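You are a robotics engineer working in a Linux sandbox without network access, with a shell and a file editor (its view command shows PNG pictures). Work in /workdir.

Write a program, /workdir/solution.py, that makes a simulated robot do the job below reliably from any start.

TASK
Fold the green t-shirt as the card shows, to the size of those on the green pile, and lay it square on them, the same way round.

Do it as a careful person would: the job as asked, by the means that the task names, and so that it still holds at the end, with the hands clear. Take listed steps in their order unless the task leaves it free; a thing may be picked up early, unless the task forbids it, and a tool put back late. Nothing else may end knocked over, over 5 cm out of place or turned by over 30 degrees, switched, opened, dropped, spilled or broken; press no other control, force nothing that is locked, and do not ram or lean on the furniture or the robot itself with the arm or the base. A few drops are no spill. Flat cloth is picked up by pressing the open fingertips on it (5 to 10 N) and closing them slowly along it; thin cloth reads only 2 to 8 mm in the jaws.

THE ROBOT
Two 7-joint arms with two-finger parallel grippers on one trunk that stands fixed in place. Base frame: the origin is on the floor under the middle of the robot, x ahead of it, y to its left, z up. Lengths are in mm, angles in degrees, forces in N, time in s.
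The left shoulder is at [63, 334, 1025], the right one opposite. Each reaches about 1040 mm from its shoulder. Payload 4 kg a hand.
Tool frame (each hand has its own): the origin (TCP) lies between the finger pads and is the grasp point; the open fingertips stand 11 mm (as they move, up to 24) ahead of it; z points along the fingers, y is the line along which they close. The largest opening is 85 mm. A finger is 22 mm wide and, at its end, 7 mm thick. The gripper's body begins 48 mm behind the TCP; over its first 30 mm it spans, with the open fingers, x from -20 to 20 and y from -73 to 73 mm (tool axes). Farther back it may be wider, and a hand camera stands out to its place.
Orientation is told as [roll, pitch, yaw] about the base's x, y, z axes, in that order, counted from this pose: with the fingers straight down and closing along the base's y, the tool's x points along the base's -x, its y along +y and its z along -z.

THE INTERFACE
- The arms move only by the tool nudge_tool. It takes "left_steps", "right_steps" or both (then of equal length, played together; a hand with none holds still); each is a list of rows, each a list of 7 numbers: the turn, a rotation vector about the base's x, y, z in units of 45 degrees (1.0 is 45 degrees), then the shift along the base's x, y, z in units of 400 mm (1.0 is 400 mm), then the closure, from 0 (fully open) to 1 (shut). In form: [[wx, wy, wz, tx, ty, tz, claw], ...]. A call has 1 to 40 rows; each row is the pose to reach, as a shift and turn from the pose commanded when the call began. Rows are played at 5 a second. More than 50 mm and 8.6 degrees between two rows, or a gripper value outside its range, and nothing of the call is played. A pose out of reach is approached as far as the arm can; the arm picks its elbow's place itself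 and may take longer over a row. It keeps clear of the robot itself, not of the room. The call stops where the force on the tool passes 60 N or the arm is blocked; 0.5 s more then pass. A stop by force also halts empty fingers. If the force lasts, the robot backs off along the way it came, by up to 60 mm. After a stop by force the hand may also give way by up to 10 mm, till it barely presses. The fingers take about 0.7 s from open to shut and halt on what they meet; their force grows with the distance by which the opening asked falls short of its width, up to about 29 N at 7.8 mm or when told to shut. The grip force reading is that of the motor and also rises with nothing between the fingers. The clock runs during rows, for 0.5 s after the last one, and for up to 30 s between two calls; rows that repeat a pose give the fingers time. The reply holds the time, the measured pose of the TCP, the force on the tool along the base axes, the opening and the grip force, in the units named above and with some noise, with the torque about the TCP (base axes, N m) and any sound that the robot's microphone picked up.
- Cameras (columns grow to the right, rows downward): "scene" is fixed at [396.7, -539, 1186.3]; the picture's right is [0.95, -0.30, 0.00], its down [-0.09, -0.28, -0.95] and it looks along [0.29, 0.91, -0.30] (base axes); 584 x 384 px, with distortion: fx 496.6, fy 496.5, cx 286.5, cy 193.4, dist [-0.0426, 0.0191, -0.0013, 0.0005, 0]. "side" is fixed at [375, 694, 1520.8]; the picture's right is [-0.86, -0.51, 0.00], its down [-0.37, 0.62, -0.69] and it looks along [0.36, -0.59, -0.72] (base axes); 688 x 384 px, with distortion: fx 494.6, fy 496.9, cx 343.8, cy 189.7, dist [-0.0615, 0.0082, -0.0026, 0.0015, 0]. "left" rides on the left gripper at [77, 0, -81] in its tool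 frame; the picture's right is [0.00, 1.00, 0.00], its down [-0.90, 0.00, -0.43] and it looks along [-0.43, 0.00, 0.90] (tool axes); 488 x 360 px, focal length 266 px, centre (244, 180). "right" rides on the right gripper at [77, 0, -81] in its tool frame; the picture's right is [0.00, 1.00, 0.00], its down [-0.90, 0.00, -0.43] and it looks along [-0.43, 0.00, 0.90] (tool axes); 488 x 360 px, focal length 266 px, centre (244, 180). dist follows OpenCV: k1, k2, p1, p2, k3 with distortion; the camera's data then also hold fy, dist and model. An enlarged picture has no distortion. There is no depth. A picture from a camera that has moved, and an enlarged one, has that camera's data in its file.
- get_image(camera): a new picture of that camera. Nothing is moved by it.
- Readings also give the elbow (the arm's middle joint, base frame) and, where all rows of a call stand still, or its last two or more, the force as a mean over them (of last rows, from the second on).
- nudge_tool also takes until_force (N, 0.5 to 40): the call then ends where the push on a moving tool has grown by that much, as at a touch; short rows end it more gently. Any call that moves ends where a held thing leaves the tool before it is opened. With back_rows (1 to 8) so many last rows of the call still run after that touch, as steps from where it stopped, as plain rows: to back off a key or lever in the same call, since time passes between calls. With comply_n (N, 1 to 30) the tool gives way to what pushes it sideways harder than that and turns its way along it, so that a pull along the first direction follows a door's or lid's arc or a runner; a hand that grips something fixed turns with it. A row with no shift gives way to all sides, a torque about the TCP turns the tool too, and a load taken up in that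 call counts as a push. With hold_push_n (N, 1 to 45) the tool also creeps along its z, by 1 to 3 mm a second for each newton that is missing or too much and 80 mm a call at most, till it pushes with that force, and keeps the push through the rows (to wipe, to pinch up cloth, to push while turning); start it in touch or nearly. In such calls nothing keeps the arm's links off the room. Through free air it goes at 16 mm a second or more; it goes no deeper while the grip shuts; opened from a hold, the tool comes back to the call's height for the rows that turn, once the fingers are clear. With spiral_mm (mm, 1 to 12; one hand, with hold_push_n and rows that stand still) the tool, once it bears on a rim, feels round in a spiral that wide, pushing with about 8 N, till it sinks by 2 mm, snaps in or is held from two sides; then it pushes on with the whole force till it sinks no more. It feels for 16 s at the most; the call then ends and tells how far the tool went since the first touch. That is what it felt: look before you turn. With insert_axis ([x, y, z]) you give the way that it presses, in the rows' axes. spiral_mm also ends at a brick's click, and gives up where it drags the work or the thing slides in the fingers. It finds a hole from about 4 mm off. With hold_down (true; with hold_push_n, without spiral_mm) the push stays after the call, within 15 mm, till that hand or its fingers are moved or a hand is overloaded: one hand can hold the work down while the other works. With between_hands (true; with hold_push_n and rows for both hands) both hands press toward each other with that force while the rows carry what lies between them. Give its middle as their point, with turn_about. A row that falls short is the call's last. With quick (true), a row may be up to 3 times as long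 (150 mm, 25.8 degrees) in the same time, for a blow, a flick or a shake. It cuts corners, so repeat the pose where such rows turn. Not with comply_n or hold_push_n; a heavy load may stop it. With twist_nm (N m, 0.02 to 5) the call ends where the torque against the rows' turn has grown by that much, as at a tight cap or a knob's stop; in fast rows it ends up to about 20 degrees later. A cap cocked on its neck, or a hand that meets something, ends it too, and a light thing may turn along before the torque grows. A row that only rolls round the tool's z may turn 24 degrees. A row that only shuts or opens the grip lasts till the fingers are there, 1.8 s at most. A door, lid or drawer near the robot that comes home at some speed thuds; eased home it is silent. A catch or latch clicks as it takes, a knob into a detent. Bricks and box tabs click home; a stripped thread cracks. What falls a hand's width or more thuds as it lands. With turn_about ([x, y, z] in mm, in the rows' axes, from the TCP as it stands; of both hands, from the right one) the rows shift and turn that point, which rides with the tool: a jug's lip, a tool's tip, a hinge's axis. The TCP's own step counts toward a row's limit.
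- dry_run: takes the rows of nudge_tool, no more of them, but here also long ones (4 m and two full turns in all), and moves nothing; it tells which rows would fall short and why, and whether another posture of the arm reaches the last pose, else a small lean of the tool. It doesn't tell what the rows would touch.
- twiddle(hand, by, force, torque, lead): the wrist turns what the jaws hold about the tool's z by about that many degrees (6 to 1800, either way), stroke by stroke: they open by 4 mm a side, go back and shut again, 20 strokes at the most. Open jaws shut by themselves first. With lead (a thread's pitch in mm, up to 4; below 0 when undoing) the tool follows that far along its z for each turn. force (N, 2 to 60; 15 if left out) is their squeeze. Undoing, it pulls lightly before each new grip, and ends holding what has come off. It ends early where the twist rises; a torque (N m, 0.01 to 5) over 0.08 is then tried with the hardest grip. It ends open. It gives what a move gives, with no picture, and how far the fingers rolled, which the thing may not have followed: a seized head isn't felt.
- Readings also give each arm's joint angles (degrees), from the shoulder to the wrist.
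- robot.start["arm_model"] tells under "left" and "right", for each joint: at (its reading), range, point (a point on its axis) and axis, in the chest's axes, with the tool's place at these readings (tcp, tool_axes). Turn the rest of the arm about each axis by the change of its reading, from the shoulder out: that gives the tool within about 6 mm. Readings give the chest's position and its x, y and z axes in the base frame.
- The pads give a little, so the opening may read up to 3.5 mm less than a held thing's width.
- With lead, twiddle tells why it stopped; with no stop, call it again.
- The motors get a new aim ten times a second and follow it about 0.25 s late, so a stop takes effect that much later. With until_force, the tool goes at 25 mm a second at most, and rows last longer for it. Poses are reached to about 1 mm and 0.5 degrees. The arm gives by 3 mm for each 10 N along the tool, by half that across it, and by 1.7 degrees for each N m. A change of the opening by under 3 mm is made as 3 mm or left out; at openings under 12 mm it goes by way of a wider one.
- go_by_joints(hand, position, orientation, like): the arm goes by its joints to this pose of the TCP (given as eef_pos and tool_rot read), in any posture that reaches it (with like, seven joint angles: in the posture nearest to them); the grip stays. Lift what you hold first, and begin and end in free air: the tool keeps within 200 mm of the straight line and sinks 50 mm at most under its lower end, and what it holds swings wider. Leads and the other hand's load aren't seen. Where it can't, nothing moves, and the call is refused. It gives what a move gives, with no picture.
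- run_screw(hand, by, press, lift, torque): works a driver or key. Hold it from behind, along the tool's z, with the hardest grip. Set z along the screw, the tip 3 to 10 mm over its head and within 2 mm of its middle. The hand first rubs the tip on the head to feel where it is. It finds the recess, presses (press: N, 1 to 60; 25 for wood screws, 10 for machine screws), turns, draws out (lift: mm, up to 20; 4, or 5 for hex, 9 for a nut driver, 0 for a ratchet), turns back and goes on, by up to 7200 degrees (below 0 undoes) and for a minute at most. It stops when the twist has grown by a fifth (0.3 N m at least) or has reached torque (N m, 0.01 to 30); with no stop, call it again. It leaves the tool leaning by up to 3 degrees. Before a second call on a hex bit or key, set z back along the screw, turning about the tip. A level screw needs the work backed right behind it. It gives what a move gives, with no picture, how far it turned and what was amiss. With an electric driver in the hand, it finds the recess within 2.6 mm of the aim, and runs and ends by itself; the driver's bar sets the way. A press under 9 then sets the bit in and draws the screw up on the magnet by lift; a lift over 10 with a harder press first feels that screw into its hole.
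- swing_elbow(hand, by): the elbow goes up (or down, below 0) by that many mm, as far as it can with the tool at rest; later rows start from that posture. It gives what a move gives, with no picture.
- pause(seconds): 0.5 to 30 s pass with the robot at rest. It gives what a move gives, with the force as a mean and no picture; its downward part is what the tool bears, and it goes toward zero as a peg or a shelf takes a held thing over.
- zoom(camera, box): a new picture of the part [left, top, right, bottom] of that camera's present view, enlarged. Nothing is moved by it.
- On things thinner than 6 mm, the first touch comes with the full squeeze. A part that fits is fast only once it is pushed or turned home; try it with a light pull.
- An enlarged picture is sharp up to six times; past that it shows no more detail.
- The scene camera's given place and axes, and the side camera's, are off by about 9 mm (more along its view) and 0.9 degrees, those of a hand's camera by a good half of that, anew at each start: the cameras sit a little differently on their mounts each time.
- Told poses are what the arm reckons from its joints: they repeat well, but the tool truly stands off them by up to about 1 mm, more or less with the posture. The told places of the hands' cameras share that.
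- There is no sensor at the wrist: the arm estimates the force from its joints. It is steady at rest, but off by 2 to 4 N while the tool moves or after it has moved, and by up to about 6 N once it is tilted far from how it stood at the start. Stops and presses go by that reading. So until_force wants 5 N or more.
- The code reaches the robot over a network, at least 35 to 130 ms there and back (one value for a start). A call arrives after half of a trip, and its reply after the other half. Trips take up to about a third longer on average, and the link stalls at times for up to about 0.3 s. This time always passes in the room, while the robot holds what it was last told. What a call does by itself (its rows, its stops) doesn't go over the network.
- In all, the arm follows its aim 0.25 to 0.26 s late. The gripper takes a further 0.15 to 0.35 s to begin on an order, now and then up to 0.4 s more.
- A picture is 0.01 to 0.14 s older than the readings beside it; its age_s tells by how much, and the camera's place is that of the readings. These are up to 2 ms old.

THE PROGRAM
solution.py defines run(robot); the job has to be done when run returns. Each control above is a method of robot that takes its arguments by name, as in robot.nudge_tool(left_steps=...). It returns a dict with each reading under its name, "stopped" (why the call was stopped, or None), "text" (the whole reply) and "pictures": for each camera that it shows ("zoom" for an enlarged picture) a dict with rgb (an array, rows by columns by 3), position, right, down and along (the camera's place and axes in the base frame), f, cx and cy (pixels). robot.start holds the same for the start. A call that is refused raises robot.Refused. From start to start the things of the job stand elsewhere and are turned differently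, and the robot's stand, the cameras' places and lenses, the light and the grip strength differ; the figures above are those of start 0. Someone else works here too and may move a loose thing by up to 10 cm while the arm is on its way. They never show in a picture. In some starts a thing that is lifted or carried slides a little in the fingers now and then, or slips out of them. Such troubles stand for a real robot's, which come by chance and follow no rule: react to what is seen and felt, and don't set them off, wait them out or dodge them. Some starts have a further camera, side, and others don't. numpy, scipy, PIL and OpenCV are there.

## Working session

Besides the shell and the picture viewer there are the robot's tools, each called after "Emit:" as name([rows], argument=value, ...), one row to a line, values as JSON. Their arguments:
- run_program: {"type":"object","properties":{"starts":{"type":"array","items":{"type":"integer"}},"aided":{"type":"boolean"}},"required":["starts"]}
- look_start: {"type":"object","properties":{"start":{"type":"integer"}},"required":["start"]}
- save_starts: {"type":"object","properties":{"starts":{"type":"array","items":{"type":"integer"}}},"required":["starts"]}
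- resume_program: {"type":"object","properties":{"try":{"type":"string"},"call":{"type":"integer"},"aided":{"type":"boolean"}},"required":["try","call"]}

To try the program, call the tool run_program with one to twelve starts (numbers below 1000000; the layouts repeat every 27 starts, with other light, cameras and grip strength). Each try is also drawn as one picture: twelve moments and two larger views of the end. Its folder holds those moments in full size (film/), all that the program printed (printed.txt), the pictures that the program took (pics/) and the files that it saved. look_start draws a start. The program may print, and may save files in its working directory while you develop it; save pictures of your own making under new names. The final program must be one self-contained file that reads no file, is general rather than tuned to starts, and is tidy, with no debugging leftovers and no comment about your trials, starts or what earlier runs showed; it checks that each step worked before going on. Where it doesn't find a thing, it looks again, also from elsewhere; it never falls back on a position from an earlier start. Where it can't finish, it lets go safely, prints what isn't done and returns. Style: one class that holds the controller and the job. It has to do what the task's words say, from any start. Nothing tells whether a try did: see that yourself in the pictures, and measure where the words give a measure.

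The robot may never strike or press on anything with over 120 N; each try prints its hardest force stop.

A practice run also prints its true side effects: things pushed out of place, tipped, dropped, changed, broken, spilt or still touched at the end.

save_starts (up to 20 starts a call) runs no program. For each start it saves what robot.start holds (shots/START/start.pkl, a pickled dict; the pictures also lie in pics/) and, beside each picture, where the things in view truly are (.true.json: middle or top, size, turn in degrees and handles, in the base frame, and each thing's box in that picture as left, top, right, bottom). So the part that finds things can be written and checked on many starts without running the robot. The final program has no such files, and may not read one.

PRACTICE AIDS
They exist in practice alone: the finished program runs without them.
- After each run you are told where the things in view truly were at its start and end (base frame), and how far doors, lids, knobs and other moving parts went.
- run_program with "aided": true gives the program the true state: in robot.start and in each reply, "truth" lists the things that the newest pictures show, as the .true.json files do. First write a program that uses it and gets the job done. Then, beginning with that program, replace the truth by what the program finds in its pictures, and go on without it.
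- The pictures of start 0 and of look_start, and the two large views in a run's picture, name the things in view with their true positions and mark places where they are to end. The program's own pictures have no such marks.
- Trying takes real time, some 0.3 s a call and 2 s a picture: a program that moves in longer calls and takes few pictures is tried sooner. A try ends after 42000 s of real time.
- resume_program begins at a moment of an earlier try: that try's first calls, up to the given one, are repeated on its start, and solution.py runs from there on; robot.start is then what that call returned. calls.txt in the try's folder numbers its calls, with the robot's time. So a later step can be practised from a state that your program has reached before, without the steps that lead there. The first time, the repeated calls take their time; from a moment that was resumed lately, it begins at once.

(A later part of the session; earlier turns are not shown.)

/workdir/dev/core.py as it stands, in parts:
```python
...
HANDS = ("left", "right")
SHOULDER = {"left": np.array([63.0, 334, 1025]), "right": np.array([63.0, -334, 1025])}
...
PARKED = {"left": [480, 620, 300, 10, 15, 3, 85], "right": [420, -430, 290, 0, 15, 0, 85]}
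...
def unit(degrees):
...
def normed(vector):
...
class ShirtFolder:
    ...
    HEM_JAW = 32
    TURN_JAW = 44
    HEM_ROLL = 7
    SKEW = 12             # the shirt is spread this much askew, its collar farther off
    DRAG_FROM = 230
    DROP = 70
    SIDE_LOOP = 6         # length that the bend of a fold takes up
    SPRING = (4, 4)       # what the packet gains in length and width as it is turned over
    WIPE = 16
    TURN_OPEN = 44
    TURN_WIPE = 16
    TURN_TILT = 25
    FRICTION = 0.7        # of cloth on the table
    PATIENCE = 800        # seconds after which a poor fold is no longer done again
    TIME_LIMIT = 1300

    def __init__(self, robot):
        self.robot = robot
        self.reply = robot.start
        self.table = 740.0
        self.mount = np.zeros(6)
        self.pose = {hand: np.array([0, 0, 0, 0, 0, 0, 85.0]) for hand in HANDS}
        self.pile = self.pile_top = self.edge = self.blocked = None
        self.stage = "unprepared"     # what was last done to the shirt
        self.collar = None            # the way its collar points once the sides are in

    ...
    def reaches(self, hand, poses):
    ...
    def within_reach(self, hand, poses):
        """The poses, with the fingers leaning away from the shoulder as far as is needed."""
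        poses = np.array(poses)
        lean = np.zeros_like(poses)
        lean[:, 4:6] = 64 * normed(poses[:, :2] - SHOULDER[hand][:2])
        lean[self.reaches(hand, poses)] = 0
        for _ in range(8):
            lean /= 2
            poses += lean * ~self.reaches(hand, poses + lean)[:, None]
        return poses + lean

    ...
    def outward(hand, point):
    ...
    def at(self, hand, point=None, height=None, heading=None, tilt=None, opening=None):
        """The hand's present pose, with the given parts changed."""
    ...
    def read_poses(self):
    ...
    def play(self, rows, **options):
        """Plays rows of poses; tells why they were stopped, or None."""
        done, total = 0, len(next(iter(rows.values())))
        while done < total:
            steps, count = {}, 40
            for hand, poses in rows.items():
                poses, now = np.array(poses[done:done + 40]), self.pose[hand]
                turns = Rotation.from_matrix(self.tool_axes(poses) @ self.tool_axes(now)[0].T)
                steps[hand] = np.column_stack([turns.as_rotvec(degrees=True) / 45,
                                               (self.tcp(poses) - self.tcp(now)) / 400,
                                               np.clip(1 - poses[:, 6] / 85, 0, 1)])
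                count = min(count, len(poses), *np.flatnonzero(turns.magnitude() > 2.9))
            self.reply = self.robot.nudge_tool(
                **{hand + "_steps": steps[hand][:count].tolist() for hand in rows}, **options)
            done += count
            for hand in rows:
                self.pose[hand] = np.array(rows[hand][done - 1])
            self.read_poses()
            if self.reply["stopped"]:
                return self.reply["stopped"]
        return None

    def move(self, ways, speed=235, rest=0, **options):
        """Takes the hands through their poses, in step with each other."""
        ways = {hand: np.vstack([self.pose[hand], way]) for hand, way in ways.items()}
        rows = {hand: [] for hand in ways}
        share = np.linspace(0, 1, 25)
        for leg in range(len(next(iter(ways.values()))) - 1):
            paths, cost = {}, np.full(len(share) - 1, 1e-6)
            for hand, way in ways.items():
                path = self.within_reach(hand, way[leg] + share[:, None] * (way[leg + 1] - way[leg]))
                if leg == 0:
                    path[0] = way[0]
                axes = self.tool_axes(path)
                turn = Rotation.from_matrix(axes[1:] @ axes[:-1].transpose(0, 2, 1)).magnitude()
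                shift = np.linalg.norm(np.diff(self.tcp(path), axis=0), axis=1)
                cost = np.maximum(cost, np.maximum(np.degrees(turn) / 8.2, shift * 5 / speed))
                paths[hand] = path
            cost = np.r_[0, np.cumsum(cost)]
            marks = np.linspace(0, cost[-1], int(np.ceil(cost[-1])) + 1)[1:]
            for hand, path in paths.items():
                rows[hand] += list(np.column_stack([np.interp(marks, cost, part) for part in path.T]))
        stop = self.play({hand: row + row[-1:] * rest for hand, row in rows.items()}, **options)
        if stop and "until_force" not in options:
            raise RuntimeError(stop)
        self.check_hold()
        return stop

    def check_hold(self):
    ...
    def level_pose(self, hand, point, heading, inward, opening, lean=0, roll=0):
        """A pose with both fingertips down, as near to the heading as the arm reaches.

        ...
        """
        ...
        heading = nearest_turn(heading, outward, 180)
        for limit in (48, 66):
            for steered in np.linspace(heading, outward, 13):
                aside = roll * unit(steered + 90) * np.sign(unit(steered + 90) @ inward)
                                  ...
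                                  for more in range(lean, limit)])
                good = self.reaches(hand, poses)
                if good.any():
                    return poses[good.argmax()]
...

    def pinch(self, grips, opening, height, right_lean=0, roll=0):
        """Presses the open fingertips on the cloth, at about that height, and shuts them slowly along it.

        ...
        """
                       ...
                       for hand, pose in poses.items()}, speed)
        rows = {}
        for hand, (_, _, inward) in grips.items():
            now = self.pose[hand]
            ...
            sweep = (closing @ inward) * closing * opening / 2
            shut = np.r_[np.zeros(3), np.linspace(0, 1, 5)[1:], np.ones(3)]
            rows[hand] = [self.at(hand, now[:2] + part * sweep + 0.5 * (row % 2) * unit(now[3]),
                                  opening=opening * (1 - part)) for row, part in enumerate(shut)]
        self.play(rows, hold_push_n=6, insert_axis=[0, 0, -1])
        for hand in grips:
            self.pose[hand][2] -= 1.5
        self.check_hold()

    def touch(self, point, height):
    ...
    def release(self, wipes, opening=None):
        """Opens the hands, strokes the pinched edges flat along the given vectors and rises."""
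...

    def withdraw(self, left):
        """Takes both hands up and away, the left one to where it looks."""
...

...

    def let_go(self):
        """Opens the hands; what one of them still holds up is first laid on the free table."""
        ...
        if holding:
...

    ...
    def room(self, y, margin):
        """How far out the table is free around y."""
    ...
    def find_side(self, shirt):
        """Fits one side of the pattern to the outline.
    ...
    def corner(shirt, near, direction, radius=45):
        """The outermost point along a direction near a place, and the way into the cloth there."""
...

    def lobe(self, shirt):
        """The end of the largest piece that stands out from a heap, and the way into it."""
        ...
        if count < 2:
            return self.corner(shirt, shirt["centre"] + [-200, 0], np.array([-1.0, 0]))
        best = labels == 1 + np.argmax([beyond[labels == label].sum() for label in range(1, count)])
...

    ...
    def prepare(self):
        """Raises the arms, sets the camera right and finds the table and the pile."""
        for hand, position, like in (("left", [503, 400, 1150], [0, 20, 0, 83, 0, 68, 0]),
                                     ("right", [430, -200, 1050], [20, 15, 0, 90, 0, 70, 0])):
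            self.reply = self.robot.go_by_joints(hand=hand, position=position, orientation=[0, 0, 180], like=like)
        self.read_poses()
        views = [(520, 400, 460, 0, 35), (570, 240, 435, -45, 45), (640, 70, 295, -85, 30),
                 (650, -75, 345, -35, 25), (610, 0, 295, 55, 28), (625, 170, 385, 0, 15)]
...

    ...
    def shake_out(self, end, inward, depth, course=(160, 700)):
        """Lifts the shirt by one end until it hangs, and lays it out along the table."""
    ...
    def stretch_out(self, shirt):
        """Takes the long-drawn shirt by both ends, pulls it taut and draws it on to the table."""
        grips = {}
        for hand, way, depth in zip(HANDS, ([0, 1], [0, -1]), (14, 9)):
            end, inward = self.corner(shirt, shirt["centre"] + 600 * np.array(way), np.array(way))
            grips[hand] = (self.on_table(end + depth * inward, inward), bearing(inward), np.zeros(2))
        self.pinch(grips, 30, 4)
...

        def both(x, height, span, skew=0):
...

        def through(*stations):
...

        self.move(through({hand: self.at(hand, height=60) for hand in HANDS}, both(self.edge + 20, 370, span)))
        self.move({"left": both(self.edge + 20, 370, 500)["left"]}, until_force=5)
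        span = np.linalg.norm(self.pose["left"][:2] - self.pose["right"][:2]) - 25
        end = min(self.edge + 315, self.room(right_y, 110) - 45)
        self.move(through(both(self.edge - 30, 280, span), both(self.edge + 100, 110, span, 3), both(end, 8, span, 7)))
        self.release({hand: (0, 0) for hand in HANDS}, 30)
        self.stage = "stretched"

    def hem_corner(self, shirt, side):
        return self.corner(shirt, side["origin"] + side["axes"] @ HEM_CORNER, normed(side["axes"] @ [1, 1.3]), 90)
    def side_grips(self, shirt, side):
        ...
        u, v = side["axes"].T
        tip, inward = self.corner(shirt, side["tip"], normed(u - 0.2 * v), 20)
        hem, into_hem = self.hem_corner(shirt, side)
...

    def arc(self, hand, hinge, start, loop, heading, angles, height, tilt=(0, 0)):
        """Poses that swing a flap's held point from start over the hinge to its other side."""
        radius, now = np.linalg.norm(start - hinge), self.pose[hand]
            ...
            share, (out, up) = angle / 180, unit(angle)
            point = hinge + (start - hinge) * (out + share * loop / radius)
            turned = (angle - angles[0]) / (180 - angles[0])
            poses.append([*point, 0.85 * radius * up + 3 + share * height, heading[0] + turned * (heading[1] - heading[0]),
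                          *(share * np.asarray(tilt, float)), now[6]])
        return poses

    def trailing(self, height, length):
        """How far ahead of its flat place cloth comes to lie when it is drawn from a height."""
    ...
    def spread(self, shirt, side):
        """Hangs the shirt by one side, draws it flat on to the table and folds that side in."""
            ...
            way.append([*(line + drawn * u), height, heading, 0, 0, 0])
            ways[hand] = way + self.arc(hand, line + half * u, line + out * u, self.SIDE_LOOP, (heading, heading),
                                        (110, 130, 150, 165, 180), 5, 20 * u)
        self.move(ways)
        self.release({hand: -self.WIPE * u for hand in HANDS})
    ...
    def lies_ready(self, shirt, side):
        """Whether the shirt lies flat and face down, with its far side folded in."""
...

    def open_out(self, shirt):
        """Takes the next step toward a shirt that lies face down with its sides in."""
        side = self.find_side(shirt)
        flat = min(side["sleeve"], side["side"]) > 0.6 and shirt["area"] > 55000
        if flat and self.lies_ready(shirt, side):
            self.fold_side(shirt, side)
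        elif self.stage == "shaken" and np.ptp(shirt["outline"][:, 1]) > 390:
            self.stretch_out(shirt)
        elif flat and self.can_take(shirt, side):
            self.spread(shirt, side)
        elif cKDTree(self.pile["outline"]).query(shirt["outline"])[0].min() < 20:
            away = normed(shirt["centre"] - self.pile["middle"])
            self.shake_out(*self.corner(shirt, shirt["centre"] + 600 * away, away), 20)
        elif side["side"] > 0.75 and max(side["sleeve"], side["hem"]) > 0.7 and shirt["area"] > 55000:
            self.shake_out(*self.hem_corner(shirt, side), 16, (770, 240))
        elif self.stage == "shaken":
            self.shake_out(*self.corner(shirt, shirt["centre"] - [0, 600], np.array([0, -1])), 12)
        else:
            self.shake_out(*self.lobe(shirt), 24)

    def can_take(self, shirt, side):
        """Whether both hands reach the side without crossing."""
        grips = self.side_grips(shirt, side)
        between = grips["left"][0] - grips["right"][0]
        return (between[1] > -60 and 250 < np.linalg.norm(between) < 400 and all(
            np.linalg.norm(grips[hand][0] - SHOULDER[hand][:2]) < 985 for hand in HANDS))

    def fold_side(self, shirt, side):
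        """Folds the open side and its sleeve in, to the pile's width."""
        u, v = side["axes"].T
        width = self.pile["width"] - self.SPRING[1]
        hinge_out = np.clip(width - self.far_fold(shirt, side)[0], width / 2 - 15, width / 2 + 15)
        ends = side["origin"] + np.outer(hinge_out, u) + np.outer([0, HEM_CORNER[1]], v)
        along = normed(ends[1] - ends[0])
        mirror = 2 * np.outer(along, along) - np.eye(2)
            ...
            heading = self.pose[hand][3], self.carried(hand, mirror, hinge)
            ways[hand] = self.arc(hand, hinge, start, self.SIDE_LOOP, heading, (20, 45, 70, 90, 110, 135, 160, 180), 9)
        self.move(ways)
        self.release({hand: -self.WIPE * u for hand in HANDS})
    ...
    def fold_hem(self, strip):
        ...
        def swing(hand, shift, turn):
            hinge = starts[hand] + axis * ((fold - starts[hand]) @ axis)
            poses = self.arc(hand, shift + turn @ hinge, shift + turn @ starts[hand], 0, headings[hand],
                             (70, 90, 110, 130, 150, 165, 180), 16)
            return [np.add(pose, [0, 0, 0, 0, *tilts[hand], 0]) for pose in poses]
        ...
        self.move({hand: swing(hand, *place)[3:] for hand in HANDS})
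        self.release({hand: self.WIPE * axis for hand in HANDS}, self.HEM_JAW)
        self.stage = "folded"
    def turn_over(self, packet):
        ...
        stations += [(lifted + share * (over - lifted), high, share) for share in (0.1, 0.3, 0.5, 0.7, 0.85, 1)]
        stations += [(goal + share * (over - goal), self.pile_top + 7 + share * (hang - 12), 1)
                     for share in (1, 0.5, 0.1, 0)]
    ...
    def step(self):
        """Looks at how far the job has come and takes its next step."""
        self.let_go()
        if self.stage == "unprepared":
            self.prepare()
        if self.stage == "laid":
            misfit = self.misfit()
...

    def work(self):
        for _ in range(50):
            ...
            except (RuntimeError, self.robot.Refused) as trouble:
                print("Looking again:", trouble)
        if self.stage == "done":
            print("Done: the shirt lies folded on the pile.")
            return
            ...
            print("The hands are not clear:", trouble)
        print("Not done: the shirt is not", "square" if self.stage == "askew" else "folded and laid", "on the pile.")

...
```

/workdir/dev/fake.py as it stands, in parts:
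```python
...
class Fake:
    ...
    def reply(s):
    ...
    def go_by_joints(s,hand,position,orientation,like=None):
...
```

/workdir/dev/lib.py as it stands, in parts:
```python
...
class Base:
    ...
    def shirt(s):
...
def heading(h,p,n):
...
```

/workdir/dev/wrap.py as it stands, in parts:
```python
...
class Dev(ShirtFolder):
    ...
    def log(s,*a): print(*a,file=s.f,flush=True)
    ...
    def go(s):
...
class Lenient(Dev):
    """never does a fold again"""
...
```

```bash
cd /workdir; python3 - <<'E'
s=open('dev/core.py').read()
def rep(a,b,n=1):
    global s
    assert s.count(a)==n,(a,s.count(a)); s=s.replace(a,b)
rep('''        lean[:, 4:6] = 64 * normed(poses[:, :2] - SHOULDER[hand][:2])
''','''        most = np.clip(62 + poses[:, 2] / 8, 0, 85) - np.linalg.norm(poses[:, 4:6], axis=1)
        lean[:, 4:6] = most.clip(0)[:, None] * normed(poses[:, :2] - SHOULDER[hand][:2])
''')
rep('''            if self.reply["stopped"]:
                return self.reply["stopped"]
        return None
''','''            if self.reply["stopped"]:
                return self.reply["stopped"]
            if any(np.linalg.norm(self.pose[hand][:2] - rows[hand][done - 1][:2]) > 25 for hand in rows):
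                return "a hand fell short of its way"
        return None
''')
rep('''        for limit in (48, 66):
''','''        for limit in (48, 57):
''')
rep('''                good = self.reaches(hand, poses)
''','''                good = self.reaches(hand, poses) & self.reaches(hand, poses * [1, 1, 0, 1, 1, 1, 1])
''')
rep('''        for hand in grips:
            self.pose[hand][2] -= 1.5
        self.check_hold()
''','''        self.check_hold()
        self.move({hand: self.at(hand, height=self.pose[hand][2] + 14) for hand in grips}, 70)
''')
rep('''    def let_go(self):''','''    def raise_arms(self):
        """Brings the arms into the posture that they work in."""
        for hand, position, like in (("left", [503, 400, 1150], [0, 20, 0, 83, 0, 68, 0]),
                                     ("right", [430, -200, 1050], [20, 15, 0, 90, 0, 70, 0])):
            self.reply = self.robot.go_by_joints(hand=hand, position=position, orientation=[0, 0, 180], like=like)
        self.read_poses()

    def let_go(self):''')
rep('''        for hand, position, like in (("left", [503, 400, 1150], [0, 20, 0, 83, 0, 68, 0]),
                                     ("right", [430, -200, 1050], [20, 15, 0, 90, 0, 70, 0])):
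            self.reply = self.robot.go_by_joints(hand=hand, position=position, orientation=[0, 0, 180], like=like)
        self.read_poses()
        views =''','''        self.raise_arms()
        views =''')
# stretch
rep("(14, 9)):","(14, self.END_DEPTH)):")
rep('''        self.move(through({hand: self.at(hand, height=60) for hand in HANDS}, both(self.edge + 20, 370, span)))
        self.move({"left": both(self.edge + 20, 370, 500)["left"]}, until_force=5)
        span = np.linalg.norm(self.pose["left"][:2] - self.pose["right"][:2]) - 25
        end = min(self.edge + 315, self.room(right_y, 110) - 45)
        self.move(through(both(self.edge - 30, 280, span), both(self.edge + 100, 110, span, 3), both(end, 8, span, 7)))
''','''        taut = np.clip(460, span, span + 45)
        end = min(self.edge + 315, self.room(right_y, 110) - 45)
        self.move(through({hand: self.at(hand, height=60) for hand in HANDS}, both(self.edge + 20, 370, span),
                          both(self.edge - 10, 370, taut)), rest=2)
        self.move(through(both(self.edge - 30, 280, taut), both(self.edge + 100, 110, taut - 10, 3),
                          both(end, 8, taut - 25, 7)))
''')
# arcs
rep('''    def arc(self, hand, hinge, start, loop, heading, angles, height, tilt=(0, 0)):
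        """Poses that swing a flap's held point from start over the hinge to its other side."""''','''    def arc(self, hand, hinge, start, offset, heading, angles, height, tilt=(0, 0)):
        """Poses that swing a flap's held point from start over the hinge, to a given offset from its mirror place."""''')
rep('''            point = hinge + (start - hinge) * (out + share * loop / radius)
''','''            point = hinge + (start - hinge) * out + share * offset
''')
rep('''            poses.append([*point, 0.85 * radius * up + 3 + share * height, heading[0] + turned * (heading[1] - heading[0]),
                          *(share * np.asarray(tilt, float)), now[6]])
''','''            poses.append([*point, 0.85 * radius * up + 3 + share * (height - 3),
                          heading[0] + turned * (heading[1] - heading[0]), *(share * np.asarray(tilt, float)), now[6]])
''')
rep('''            ways[hand] = way + self.arc(hand, line + half * u, line + out * u, self.SIDE_LOOP, (heading, heading),
                                        (110, 130, 150, 165, 180), 5, 20 * u)
''','''            ways[hand] = way + self.arc(hand, line + half * u, line + out * u, self.flap_offset(hand, u, v),
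                                        (heading, heading), (110, 130, 150, 165, 180), 4 * self.LAYER, 20 * u)
''')
rep('''    def trailing(self''','''    def flap_offset(self, hand, u, v):
        """A side flap loses some width in its bend, and is laid a little short of the hem."""
        return self.SIDE_LOOP * u - self.SHORT * v * (hand == "right")

    def trailing(self''')
rep('''            ways[hand] = self.arc(hand, hinge, start, self.SIDE_LOOP, heading, (20, 45, 70, 90, 110, 135, 160, 180), 9)
''','''            ways[hand] = self.arc(hand, hinge, start, self.flap_offset(hand, u, v), heading,
                                  (25, 45, 70, 90, 110, 135, 160, 180), (6 if hand == "left" else 4) * self.LAYER)
''')
rep('''shift + turn @ starts[hand], 0, headings[hand],
                             (70, 90, 110, 130, 150, 165, 180), 16)''','''shift + turn @ starts[hand], self.HEM_LOOP * axis, headings[hand],
                             (70, 90, 110, 130, 150, 165, 180), 8 * self.LAYER)''')
rep("self.release({hand: self.WIPE * axis for hand in HANDS}, self.HEM_JAW)","self.release({hand: self.HEM_WIPE * axis for hand in HANDS}, self.HEM_JAW)")
rep("self.pile_top + 7 + share * (hang - 12), 1)","self.pile_top + self.TURN_HEIGHT + share * (hang - 5 - self.TURN_HEIGHT), 1)")
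rep('''    WIPE = 16
''','''    LAYER = 3
    SHORT = 5
    END_DEPTH = 6
    HEM_LOOP = 0
    HEM_WIPE = 16
    TURN_HEIGHT = 17
    WIPE = 16
''')
# policy
a=s.index('    def open_out(self'); b=s.index('    def can_take(self')
s=s[:a]+'''    def open_out(self, shirt):
        """Takes the next step toward a shirt that lies face down with its sides in.

        Hung by a sleeve, laid out at the left and stretched by its ends, a shirt shows one whole side.
        """
        side = self.find_side(shirt)
        wide = shirt["area"] > 68000
        flat = wide and min(side["sleeve"], side["side"]) > 0.6
        if flat and self.lies_ready(shirt, side):
            self.fold_side(shirt, side)
        elif self.stage == "shaken" and np.ptp(shirt["outline"][:, 1]) > 370:
            self.stretch_out(shirt)
        elif flat and self.can_take(shirt, side):
            self.spread(shirt, side)
        elif wide and side["sleeve"] > 0.82 and max(side["neck"], side["side"]) > 0.6:
            self.shake_out(*self.sleeve_tip(shirt, side), 16)
        elif wide and side["hem"] > 0.68 and side["side"] > 0.55:
            self.shake_out(*self.hem_corner(shirt, side), 16, (770, 240))
        else:
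            self.shake_out(*self.loose_end(shirt))

    def loose_end(self, shirt):
        """An end by which to lift a shirt whose shape is not known, the way into it, and how deep to pinch."""
        if self.stage == "shaken":
            return *self.end(shirt, unit(-90)), 12
        if self.stage == "stretched":
            self.misses += 1
            return *self.end(shirt, unit(90 * self.misses)), 16
        end, inward = self.lobe(shirt)
        if np.linalg.norm(self.pile["outline"] - end - 24 * inward, axis=1).min() < 30:
            end, inward = self.end(shirt, normed(shirt["centre"] - self.pile["middle"]))
        return end, inward, 24

'''+s[b:]
rep("< 985 for hand","< 960 for hand")
rep('''            end, inward = self.corner(shirt, shirt["centre"] + 600 * np.array(way), np.array(way))
''','''            end, inward = self.end(shirt, np.array(way))
''')
rep('''            return self.corner(shirt, shirt["centre"] + [-200, 0], np.array([-1.0, 0]))''','''            return self.end(shirt, unit(180))''')
rep('''    def lobe(self''','''    def end(self, shirt, direction):
        return self.corner(shirt, shirt["centre"] + 600 * direction, direction)

    def lobe(self''')
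rep('''    def hem_corner(self''','''    def sleeve_tip(self, shirt, side):
        return self.corner(shirt, side["tip"], normed(side["axes"] @ [1, -0.2]), 20)

    def hem_corner(self''')
rep('''self.corner(shirt, side["tip"], normed(u - 0.2 * v), 20)''','''self.sleeve_tip(shirt, side)''')
rep('''        self.collar = None ''','''        self.misses = 0               # how often stretching has shown nothing to go by
        self.collar = None ''')
rep('''        self.let_go()
        if self.stage == "unprepared":
            self.prepare()
''','''        if self.stage == "unprepared":
            self.prepare()
''')
rep('''                print("Looking again:", trouble)
''','''                print("Looking again:", trouble)
                self.clear_hands()
''')
a=s.index('        try:\n            self.let_go()\n            self.withdraw(PARKED'); b=s.index('        print("Not done')
s=s[:a]+'        self.clear_hands()\n'+s[b:]
rep('''    def work(self):''','''    def clear_hands(self):
        """Lets go and takes the arms back, also where one of them is stuck."""
        def back_off():
            self.play({hand: [self.at(hand, height=self.pose[hand][2] + 35 * row)
                              - [*(10 * row * unit(self.outward(hand, self.pose[hand]))), 0, 0, 0, 0, 0]
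                              for row in (1, 2, 3)] for hand in HANDS if self.pose[hand][2] < 200} or
                      {"left": [self.pose["left"]]})

        for action in (self.let_go, back_off, self.raise_arms):
            try:
                action()
            except (RuntimeError, self.robot.Refused) as trouble:
                print("While clearing the hands:", trouble)

    def work(self):''')
open('dev/core.py','w').write(s)
E
python3 dev/offline.py 2; grep -v '^  #' /tmp/off/log.txt | tail -12 | cut -c1-150; sed -n '/    def step/,$p' dev/core.py
```

```text
reach 77 left [818. 596. 846.] 729
reach 89 right [621. 341. 856.] 728
2.29406476020813
  pinch {'left': ([518.9, 658.9], -102), 'right': ([549.7, 346.4], -102)} (26, 2) {}
== fold_side
  pinch {'left': ([518.9, 658.9], -102), 'right': ([549.7, 346.4], -102)} (26, 2) {}
  box {'middle': [735.0, 513.3], 'width': 181.5, 'length': 417.6, 'out': 1.0} 78.0 1.0
== fold_hem
  pinch {'left': ([766.2, 305.7], 168), 'right': ([622.1, 336.8], 168)} (32, 4) {'right_lean': 25, 'roll': 7}
  box {'middle': [682.4, 265.1], 'width': 181.7, 'length': 223.0, 'out': 0.9} 78.1 1.0
== turn_over
  pinch {'left': ([735.0, 156.8], 168), 'right': ([590.5, 187.3], 168)} (44, 11) {'right_lean': 25}
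== take_off_pile
  pinch {'left': ([741.7, -111.2], -33)} (50, 55) {}
END shaken
    def step(self):
        """Looks at how far the job has come and takes its next step."""
        if self.stage == "unprepared":
            self.prepare()
        if self.stage == "laid":
            misfit = self.misfit()
            if misfit < self.tolerance():
                self.stage = "done"
            elif self.reply["time"] < self.PATIENCE:
                self.take_off_pile()
            else:
                self.stage = "askew"
            return
        shirt = self.survey({"narrowed": 8, "folded": 15}.get(self.stage, 4))
        if shirt is None:
            self.take_off_pile()
        elif self.stage == "folded" and (packet := self.folded_to(shirt, self.pile["length"])):
            self.turn_over(packet)
        elif self.stage == "narrowed" and (strip := self.folded_to(shirt, HEM_CORNER[1])):
            self.fold_hem(strip)
        else:
            self.open_out(shirt)

    def clear_hands(self):
        """Lets go and takes the arms back, also where one of them is stuck."""
        def back_off():
            self.play({hand: [self.at(hand, height=self.pose[hand][2] + 35 * row)
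                              - [*(10 * row * unit(self.outward(hand, self.pose[hand]))), 0, 0, 0, 0, 0]
                              for row in (1, 2, 3)] for hand in HANDS if self.pose[hand][2] < 200} or
                      {"left": [self.pose["left"]]})

        for action in (self.let_go, back_off, self.raise_arms):
            try:
                action()
            except (RuntimeError, self.robot.Refused) as trouble:
                print("While clearing the hands:", trouble)

    def work(self):
        for _ in range(50):
            if self.stage in ("done", "askew") or self.reply["time"] > self.TIME_LIMIT:
                break
            try:
                self.step()
            except (RuntimeError, self.robot.Refused) as trouble:
                print("Looking again:", trouble)
                self.clear_hands()
        if self.stage == "done":
            print("Done: the shirt lies folded on the pile.")
            return
        self.clear_hands()
        print("Not done: the shirt is not", "square" if self.stage == "askew" else "folded and laid", "on the pile.")


def run(robot):
    ShirtFolder(robot).work()
```

```bash
cd /workdir; python3 - <<'E'
s=open('dev/core.py').read()
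def rep(a,b,n=1):
    global s
    assert s.count(a)==n,(a,s.count(a)); s=s.replace(a,b)
a=s.index('        def back_off():'); b=s.index('            try:\n                action()')
s=s[:a]+'        for action in (self.let_go, self.let_go, self.back_off, self.raise_arms):\n'+s[b:]
rep('''    def raise_arms(self):''','''    def back_off(self):
        """Shifts both hands up and toward their shoulders, without turning them."""
        steps = {hand: np.r_[-10 * unit(self.outward(hand, self.pose[hand])), 30, np.zeros(4)] for hand in HANDS}
        self.play({hand: [self.pose[hand] + row * steps[hand] for row in (1, 2, 3)] for hand in HANDS})

    def raise_arms(self):''')
rep('''(("left", [503, 400, 1150], [0, 20, 0, 83, 0, 68, 0]),
                                     ("right", [430, -200, 1050], [20, 15, 0, 90, 0, 70, 0])):''','''(("right", [430, -200, 1050], [20, 15, 0, 90, 0, 70, 0]),
                                     ("left", [503, 400, 1150], [0, 20, 0, 83, 0, 68, 0])):''')
open('dev/core.py','w').write(s)
E
python3 dev/offline.py 2; grep -B2 -A1 '#78 \|#90 ' /tmp/off/log.txt | cut -c1-220
```

```text
reach 77 left [818. 596. 846.] 729
reach 89 right [621. 341. 856.] 728
2.4723780155181885
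  #72 t=124.2 real=2 l:[531.7, 656.7, 16.0, 78.3, -0.0, -0.0] F[0, 0, 0] o2.5 j7=0 r:[562.5, 344.3, 16.0, 78.3, 6.1, 28.7] F[0, 0, 0] o2.5 j7=0 
  #75 t=127.4 real=2 l:[804.1, 597.8, 18.0, 77.5, 14.2, 5.1] F[0, 0, 0] o2.5 j7=0 r:[649.1, 330.3, 12.0, 77.5, 22.8, 25.9] F[0, 0, 0] o2.5 j7=0 
  #78 t=129.0 real=2 l:[822.9, 593.9, 78.0, 77.5, 14.2, 5.1] F[0, 0, 0] o26.000000000000004 j7=0 r:[667.9, 326.4, 72.0, 77.5, 22.8, 25.9] F[0, 0, 0] o26.000000000000004 j7=0 
  box {'middle': [735.0, 513.3], 'width': 181.5, 'length': 417.6, 'out': 1.0} 78.0 1.0
--
  #86 t=147.0 real=2 l:[742.0, 191.9, 152.6, -12.0, 3.4, -0.7] F[0, 0, 0] o2.5 j7=0 r:[597.8, 222.5, 152.3, -7.8, 25.0, 1.5] F[0, 0, 0] o2.5 j7=0 
  #87 t=148.8 real=2 l:[765.5, 302.2, 24.0, -12.0, 0.3, -0.0] F[0, 0, 0] o2.5 j7=0 r:[621.1, 332.4, 24.0, -27.6, 34.0, 12.3] F[0, 0, 0] o2.5 j7=0 
  #90 t=150.4 real=2 l:[769.5, 320.9, 84.0, -12.0, 0.3, -0.0] F[0, 0, 0] o32.0 j7=0 r:[625.1, 351.2, 84.0, -27.6, 34.0, 12.3] F[0, 0, 0] o32.0 j7=0 
  box {'middle': [682.4, 265.1], 'width': 181.7, 'length': 223.0, 'out': 0.9} 78.1 1.0
```

```bash
cd /workdir; python3 - <<'E'
s=open('dev/core.py').read()
def rep(a,b,n=1):
    global s
    assert s.count(a)==n,(a,s.count(a)); s=s.replace(a,b)
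a=s.index('        rows = {}\n        for hand, wipe in wipes'); b=s.index('    def withdraw(')
s=s[:a]+'''        self.move({hand: self.at(hand, opening=opening or self.JAW) for hand in wipes}, rest=1)
        self.move({hand: [self.pose[hand] + [*(part * np.asarray(wipe, float)), rise, 0, 0, 0, 0]
                          for part, rise in ((0.5, 0), (1, 2), (1.2, 20), (1.2, 60))] for hand, wipe in wipes.items()})

'''+s[b:]
rep('''            shut = np.r_[np.zeros(3), np.linspace(0, 1, 5)[1:], np.ones(3)]
            rows[hand] = [self.at(hand, now[:2] + part * sweep + 0.5 * (row % 2) * unit(now[3]),
                                  opening=opening * (1 - part)) for row, part in enumerate(shut)]
''','''            shut = np.clip((np.arange(13) - 3) / 6, 0, 1)     # the fingers follow a row later than the arm
            rows[hand] = [self.at(hand, now[:2] + shut[row] * sweep + 0.5 * (row % 2) * unit(now[3]),
                                  opening=opening * (1 - shut[row + 1])) for row in range(12)]
''')
open('dev/core.py','w').write(s)
E
python3 dev/offline.py 2; grep -c . /tmp/off/log.txt; tail -2 /tmp/off/log.txt | cut -c1-100; grep "TROUBLE\|Trace" /tmp/off/log.txt
cat > solution.py <<'E'
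import sys; sys.path.insert(0,'/workdir/dev')
from wrap import *
# HEM_ROLL WIPE HEM_WIPE TURN_OPEN TURN_WIPE TURN_JAW TURN_HEIGHT END_DEPTH
V=[(7,16,16,44,16,44,17,6),(7,28,0,24,28,34,17,6),(14,0,28,44,0,34,17,3),(7,16,28,24,28,44,10,3),
   (14,28,16,44,16,34,10,6),(7,0,0,30,20,34,22,3),(14,16,28,24,28,34,17,6),(7,28,28,44,16,34,17,3),
   (14,16,0,30,20,44,22,6),(7,16,16,30,20,28,14,3),(14,28,16,30,0,28,14,6),(7,0,28,24,28,28,20,3)]
def run(robot):
    s=Lenient(robot); s.cap=115; k=int(os.getcwd().split('start')[-1]); v=V[k%12]
    s.HEM_ROLL,s.WIPE,s.HEM_WIPE,s.TURN_OPEN,s.TURN_WIPE,s.TURN_JAW,s.TURN_HEIGHT,s.END_DEPTH=v; s.log('VARIANT',v); s.go()
E
cp dev/core.py dev/core_015.py; python3 -c "import solution"
```

```text
2.536269187927246
111
END shaken
  #121 t=209.6 real=3 l:[388.2, -66.1, 150.0, -10.0, 83.7, -14.8] F[0, 0, 0] o85.0 j7=0 r:[420.0, -4
```

Emit:
run_program(starts=[12,13,14,15,16,17,19,22,24,25,26,7], aided=true)

```text
start 12: the program ran to its end; ended at 268 s after 132 calls; force stops 0; side effects: none; picture: runs/015_start12/film.png
truly, at the start (base frame, mm): green t-shirt middle [652.0, 174.0, 766.0], its own corners (two of the hem, then the upper outer ends) [[670.0, 167.0, 741.0], [636.0, 225.0, 741.0], [614.0, 261.0, 745.0], [719.0, 101.0, 741.0]], the middle of its top edge [651.0, 289.0, 741.0], 24% lying open
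truly, at the end (base frame, mm): green t-shirt middle [662.0, -76.0, 793.0], its own corners (two of the hem, then the upper outer ends) [[794.0, -66.0, 789.0], [729.0, -189.0, 794.0], [707.0, -53.0, 793.0], [682.0, -120.0, 796.0]], the middle of its top edge [746.0, -141.0, 791.0], 28% lying open; folded green t-shirt middle [677.0, -82.0, 771.0], turned -121.0 degrees; folded green t-shirt middle [685.0, -79.0, 750.0], turned -123.0 degrees
Done: the shirt lies folded on the pile.

start 13: the program ran to its end; ended at 267 s after 132 calls; force stops 0; side effects: none; picture: runs/015_start13/film.png
truly, at the start (base frame, mm): green t-shirt middle [652.0, 174.0, 766.0], its own corners (two of the hem, then the upper outer ends) [[670.0, 167.0, 741.0], [636.0, 225.0, 741.0], [614.0, 261.0, 745.0], [719.0, 101.0, 741.0]], the middle of its top edge [652.0, 289.0, 741.0], 24% lying open
truly, at the end (base frame, mm): green t-shirt middle [733.0, -110.0, 792.0], its own corners (two of the hem, then the upper outer ends) [[858.0, -28.0, 767.0], [803.0, -243.0, 768.0], [775.0, -100.0, 786.0], [789.0, -141.0, 787.0]], the middle of its top edge [823.0, -159.0, 788.0], 31% lying open; folded green t-shirt middle [742.0, -106.0, 771.0], turned -105.0 degrees; folded green t-shirt middle [751.0, -106.0, 750.0], turned -108.0 degrees
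Done: the shirt lies folded on the pile.

start 14: the program ran to its end; ended at 266 s after 132 calls; force stops 0; side effects: none; picture: runs/015_start14/film.png
truly, at the start (base frame, mm): green t-shirt middle [652.0, 174.0, 766.0], its own corners (two of the hem, then the upper outer ends) [[670.0, 167.0, 741.0], [636.0, 225.0, 741.0], [614.0, 261.0, 745.0], [719.0, 101.0, 741.0]], the middle of its top edge [652.0, 289.0, 741.0], 24% lying open; folded green t-shirt middle [645.0, -141.0, 771.0], turned -94.0 degrees; folded green t-shirt middle [655.0, -142.0, 750.0], turned -96.0 degrees
truly, at the end (base frame, mm): green t-shirt middle [646.0, -156.0, 791.0], its own corners (two of the hem, then the upper outer ends) [[750.0, -74.0, 782.0], [742.0, -262.0, 757.0], [717.0, -160.0, 787.0], [691.0, -196.0, 794.0]], the middle of its top edge [750.0, -164.0, 784.0], 30% lying open; folded green t-shirt middle [645.0, -141.0, 771.0], turned -94.0 degrees; folded green t-shirt middle [655.0, -142.0, 750.0], turned -97.0 degrees
Done: the shirt lies folded on the pile.

start 15: the program ran to its end; ended at 269 s after 132 calls; force stops 0; side effects: none; picture: runs/015_start15/film.png
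truly, at the start (base frame, mm): green t-shirt middle [652.0, 174.0, 766.0], its own corners (two of the hem, then the upper outer ends) [[670.0, 167.0, 741.0], [636.0, 225.0, 741.0], [614.0, 261.0, 745.0], [719.0, 101.0, 741.0]], the middle of its top edge [652.0, 289.0, 741.0], 24% lying open; folded green t-shirt middle [721.0, -68.0, 771.0], turned -107.0 degrees; folded green t-shirt middle [730.0, -67.0, 750.0], turned -110.0 degrees
truly, at the end (base frame, mm): green t-shirt middle [699.0, -63.0, 793.0], its own corners (two of the hem, then the upper outer ends) [[828.0, -16.0, 797.0], [799.0, -143.0, 784.0], [736.0, -18.0, 790.0], [726.0, -115.0, 795.0]], the middle of its top edge [801.0, -98.0, 789.0], 28% lying open; folded green t-shirt middle [721.0, -68.0, 771.0], turned -107.0 degrees; folded green t-shirt middle [730.0, -67.0, 750.0], turned -110.0 degrees
Done: the shirt lies folded on the pile.

start 16: the program ran to its end; ended at 278 s after 132 calls; force stops 0; side effects: none; picture: runs/015_start16/film.png
truly, at the start (base frame, mm): green t-shirt middle [652.0, 174.0, 766.0], its own corners (two of the hem, then the upper outer ends) [[670.0, 167.0, 741.0], [636.0, 225.0, 741.0], [614.0, 261.0, 745.0], [719.0, 101.0, 741.0]], the middle of its top edge [651.0, 289.0, 741.0], 24% lying open; folded green t-shirt middle [682.0, -117.0, 771.0], turned -57.0 degrees; folded green t-shirt middle [687.0, -112.0, 750.0], turned -59.0 degrees
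truly, at the end (base frame, mm): green t-shirt middle [681.0, -115.0, 794.0], its own corners (two of the hem, then the upper outer ends) [[711.0, 16.0, 789.0], [826.0, -155.0, 784.0], [716.0, -62.0, 789.0], [743.0, -84.0, 791.0]], the middle of its top edge [766.0, -59.0, 784.0], 29% lying open; folded green t-shirt middle [682.0, -117.0, 771.0], turned -57.0 degrees; folded green t-shirt middle [687.0, -112.0, 750.0], turned -59.0 degrees
Done: the shirt lies folded on the pile.

start 17: the program ran to its end; ended at 286 s after 132 calls; force stops 0; side effects: none; picture: runs/015_start17/film.png
truly, at the start (base frame, mm): green t-shirt middle [652.0, 174.0, 766.0], its own corners (two of the hem, then the upper outer ends) [[670.0, 167.0, 741.0], [636.0, 225.0, 741.0], [614.0, 261.0, 745.0], [719.0, 101.0, 741.0]], the middle of its top edge [651.0, 289.0, 741.0], 24% lying open; folded green t-shirt middle [688.0, -96.0, 771.0], turned -76.0 degrees; folded green t-shirt middle [698.0, -83.0, 750.0], turned -79.0 degrees
truly, at the end (base frame, mm): green t-shirt middle [667.0, -101.0, 793.0], its own corners (two of the hem, then the upper outer ends) [[750.0, 0.0, 785.0], [786.0, -171.0, 760.0], [698.0, -65.0, 786.0], [728.0, -103.0, 804.0]], the middle of its top edge [762.0, -82.0, 786.0], 30% lying open; folded green t-shirt middle [688.0, -96.0, 771.0], turned -76.0 degrees; folded green t-shirt middle [698.0, -83.0, 750.0], turned -79.0 degrees
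Done: the shirt lies folded on the pile.

start 19: the program ran to its end; ended at 271 s after 132 calls; force stops 0; side effects: none; picture: runs/015_start19/film.png
truly, at the start (base frame, mm): green t-shirt middle [652.0, 174.0, 766.0], its own corners (two of the hem, then the upper outer ends) [[670.0, 167.0, 741.0], [636.0, 225.0, 741.0], [614.0, 261.0, 745.0], [719.0, 101.0, 741.0]], the middle of its top edge [651.0, 289.0, 741.0], 24% lying open; folded green t-shirt middle [659.0, -124.0, 771.0], turned -96.0 degrees; folded green t-shirt middle [669.0, -126.0, 750.0], turned -98.0 degrees
truly, at the end (base frame, mm): green t-shirt middle [654.0, -129.0, 794.0], its own corners (two of the hem, then the upper outer ends) [[763.0, -70.0, 793.0], [750.0, -237.0, 786.0], [709.0, -112.0, 787.0], [704.0, -163.0, 795.0]], the middle of its top edge [755.0, -138.0, 787.0], 29% lying open; folded green t-shirt middle [659.0, -124.0, 771.0], turned -96.0 degrees; folded green t-shirt middle [669.0, -126.0, 750.0], turned -98.0 degrees
Done: the shirt lies folded on the pile.

start 22: the program ran to its end; ended at 337 s after 151 calls; force stops 0; side effects: club tee is still touched; picture: runs/015_start22/film.png
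truly, at the start (base frame, mm): green t-shirt middle [652.0, 174.0, 766.0], its own corners (two of the hem, then the upper outer ends) [[670.0, 167.0, 741.0], [636.0, 225.0, 741.0], [614.0, 261.0, 745.0], [719.0, 101.0, 741.0]], the middle of its top edge [651.0, 289.0, 741.0], 24% lying open; folded green t-shirt middle [641.0, -98.0, 771.0], turned -88.0 degrees; folded green t-shirt middle [651.0, -94.0, 750.0], turned -91.0 degrees
truly, at the end (base frame, mm): green t-shirt middle [660.0, -98.0, 787.0], its own corners (two of the hem, then the upper outer ends) [[720.0, 20.0, 742.0], [744.0, -170.0, 779.0], [748.0, -187.0, 772.0], [734.0, 4.0, 784.0]], the middle of its top edge [769.0, -87.0, 787.0], 37% lying open; folded green t-shirt middle [641.0, -98.0, 771.0], turned -88.0 degrees; folded green t-shirt middle [651.0, -94.0, 750.0], turned -91.0 degrees

start 24: the program ran to its end; ended at 266 s after 132 calls; force stops 0; side effects: none; picture: runs/015_start24/film.png
truly, at the start (base frame, mm): green t-shirt middle [652.0, 174.0, 766.0], its own corners (two of the hem, then the upper outer ends) [[670.0, 167.0, 741.0], [636.0, 225.0, 741.0], [614.0, 261.0, 745.0], [719.0, 101.0, 741.0]], the middle of its top edge [651.0, 289.0, 741.0], 24% lying open; folded green t-shirt middle [718.0, -110.0, 771.0], turned -107.0 degrees; folded green t-shirt middle [728.0, -109.0, 750.0], turned -109.0 degrees
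truly, at the end (base frame, mm): green t-shirt middle [703.0, -108.0, 794.0], its own corners (two of the hem, then the upper outer ends) [[824.0, -81.0, 790.0], [796.0, -159.0, 791.0], [731.0, -64.0, 790.0], [717.0, -168.0, 802.0]], the middle of its top edge [808.0, -144.0, 789.0], 26% lying open; folded green t-shirt middle [718.0, -111.0, 771.0], turned -107.0 degrees; folded green t-shirt middle [728.0, -109.0, 750.0], turned -109.0 degrees
Done: the shirt lies folded on the pile.

start 25: the program ran to its end; ended at 282 s after 132 calls; force stops 0; side effects: none; picture: runs/015_start25/film.png
truly, at the start (base frame, mm): green t-shirt middle [652.0, 174.0, 766.0], its own corners (two of the hem, then the upper outer ends) [[670.0, 167.0, 741.0], [636.0, 225.0, 741.0], [614.0, 261.0, 745.0], [719.0, 101.0, 741.0]], the middle of its top edge [651.0, 289.0, 741.0], 24% lying open
truly, at the end (base frame, mm): green t-shirt middle [676.0, -113.0, 794.0], its own corners (two of the hem, then the upper outer ends) [[791.0, -64.0, 797.0], [780.0, -209.0, 796.0], [722.0, -74.0, 789.0], [696.0, -167.0, 799.0]], the middle of its top edge [776.0, -143.0, 790.0], 28% lying open; folded green t-shirt middle [689.0, -114.0, 771.0], turned -98.0 degrees; folded green t-shirt middle [699.0, -117.0, 750.0], turned -101.0 degrees
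Done: the shirt lies folded on the pile.

start 26: the program ran to its end; ended at 264 s after 132 calls; force stops 0; side effects: none; picture: runs/015_start26/film.png
truly, at the start (base frame, mm): green t-shirt middle [652.0, 174.0, 766.0], its own corners (two of the hem, then the upper outer ends) [[670.0, 167.0, 741.0], [636.0, 225.0, 741.0], [614.0, 261.0, 745.0], [719.0, 101.0, 741.0]], the middle of its top edge [652.0, 289.0, 741.0], 24% lying open; folded green t-shirt middle [707.0, -69.0, 771.0], turned -101.0 degrees
truly, at the end (base frame, mm): green t-shirt middle [701.0, -80.0, 793.0], its own corners (two of the hem, then the upper outer ends) [[819.0, -47.0, 790.0], [793.0, -160.0, 786.0], [750.0, -50.0, 787.0], [726.0, -130.0, 800.0]], the middle of its top edge [804.0, -109.0, 787.0], 28% lying open; folded green t-shirt middle [707.0, -69.0, 771.0], turned -101.0 degrees; folded green t-shirt middle [717.0, -71.0, 750.0], turned -104.0 degrees
Done: the shirt lies folded on the pile.

start 7: the program ran to its end; ended at 328 s after 152 calls; force stops 0; side effects: none; picture: runs/015_start7/film.png
truly, at the start (base frame, mm): green t-shirt middle [652.0, 174.0, 766.0], its own corners (two of the hem, then the upper outer ends) [[670.0, 167.0, 741.0], [636.0, 225.0, 741.0], [614.0, 261.0, 745.0], [719.0, 101.0, 741.0]], the middle of its top edge [651.0, 289.0, 741.0], 24% lying open; folded green t-shirt middle [655.0, -141.0, 771.0], turned -85.0 degrees; folded green t-shirt middle [668.0, -134.0, 750.0], turned -88.0 degrees
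truly, at the end (base frame, mm): green t-shirt middle [646.0, -148.0, 792.0], its own corners (two of the hem, then the upper outer ends) [[740.0, -33.0, 797.0], [763.0, -235.0, 784.0], [686.0, -104.0, 787.0], [693.0, -172.0, 793.0]], the middle of its top edge [750.0, -160.0, 787.0], 30% lying open; folded green t-shirt middle [655.0, -141.0, 771.0], turned -85.0 degrees; folded green t-shirt middle [668.0, -134.0, 750.0], turned -88.0 degrees
```

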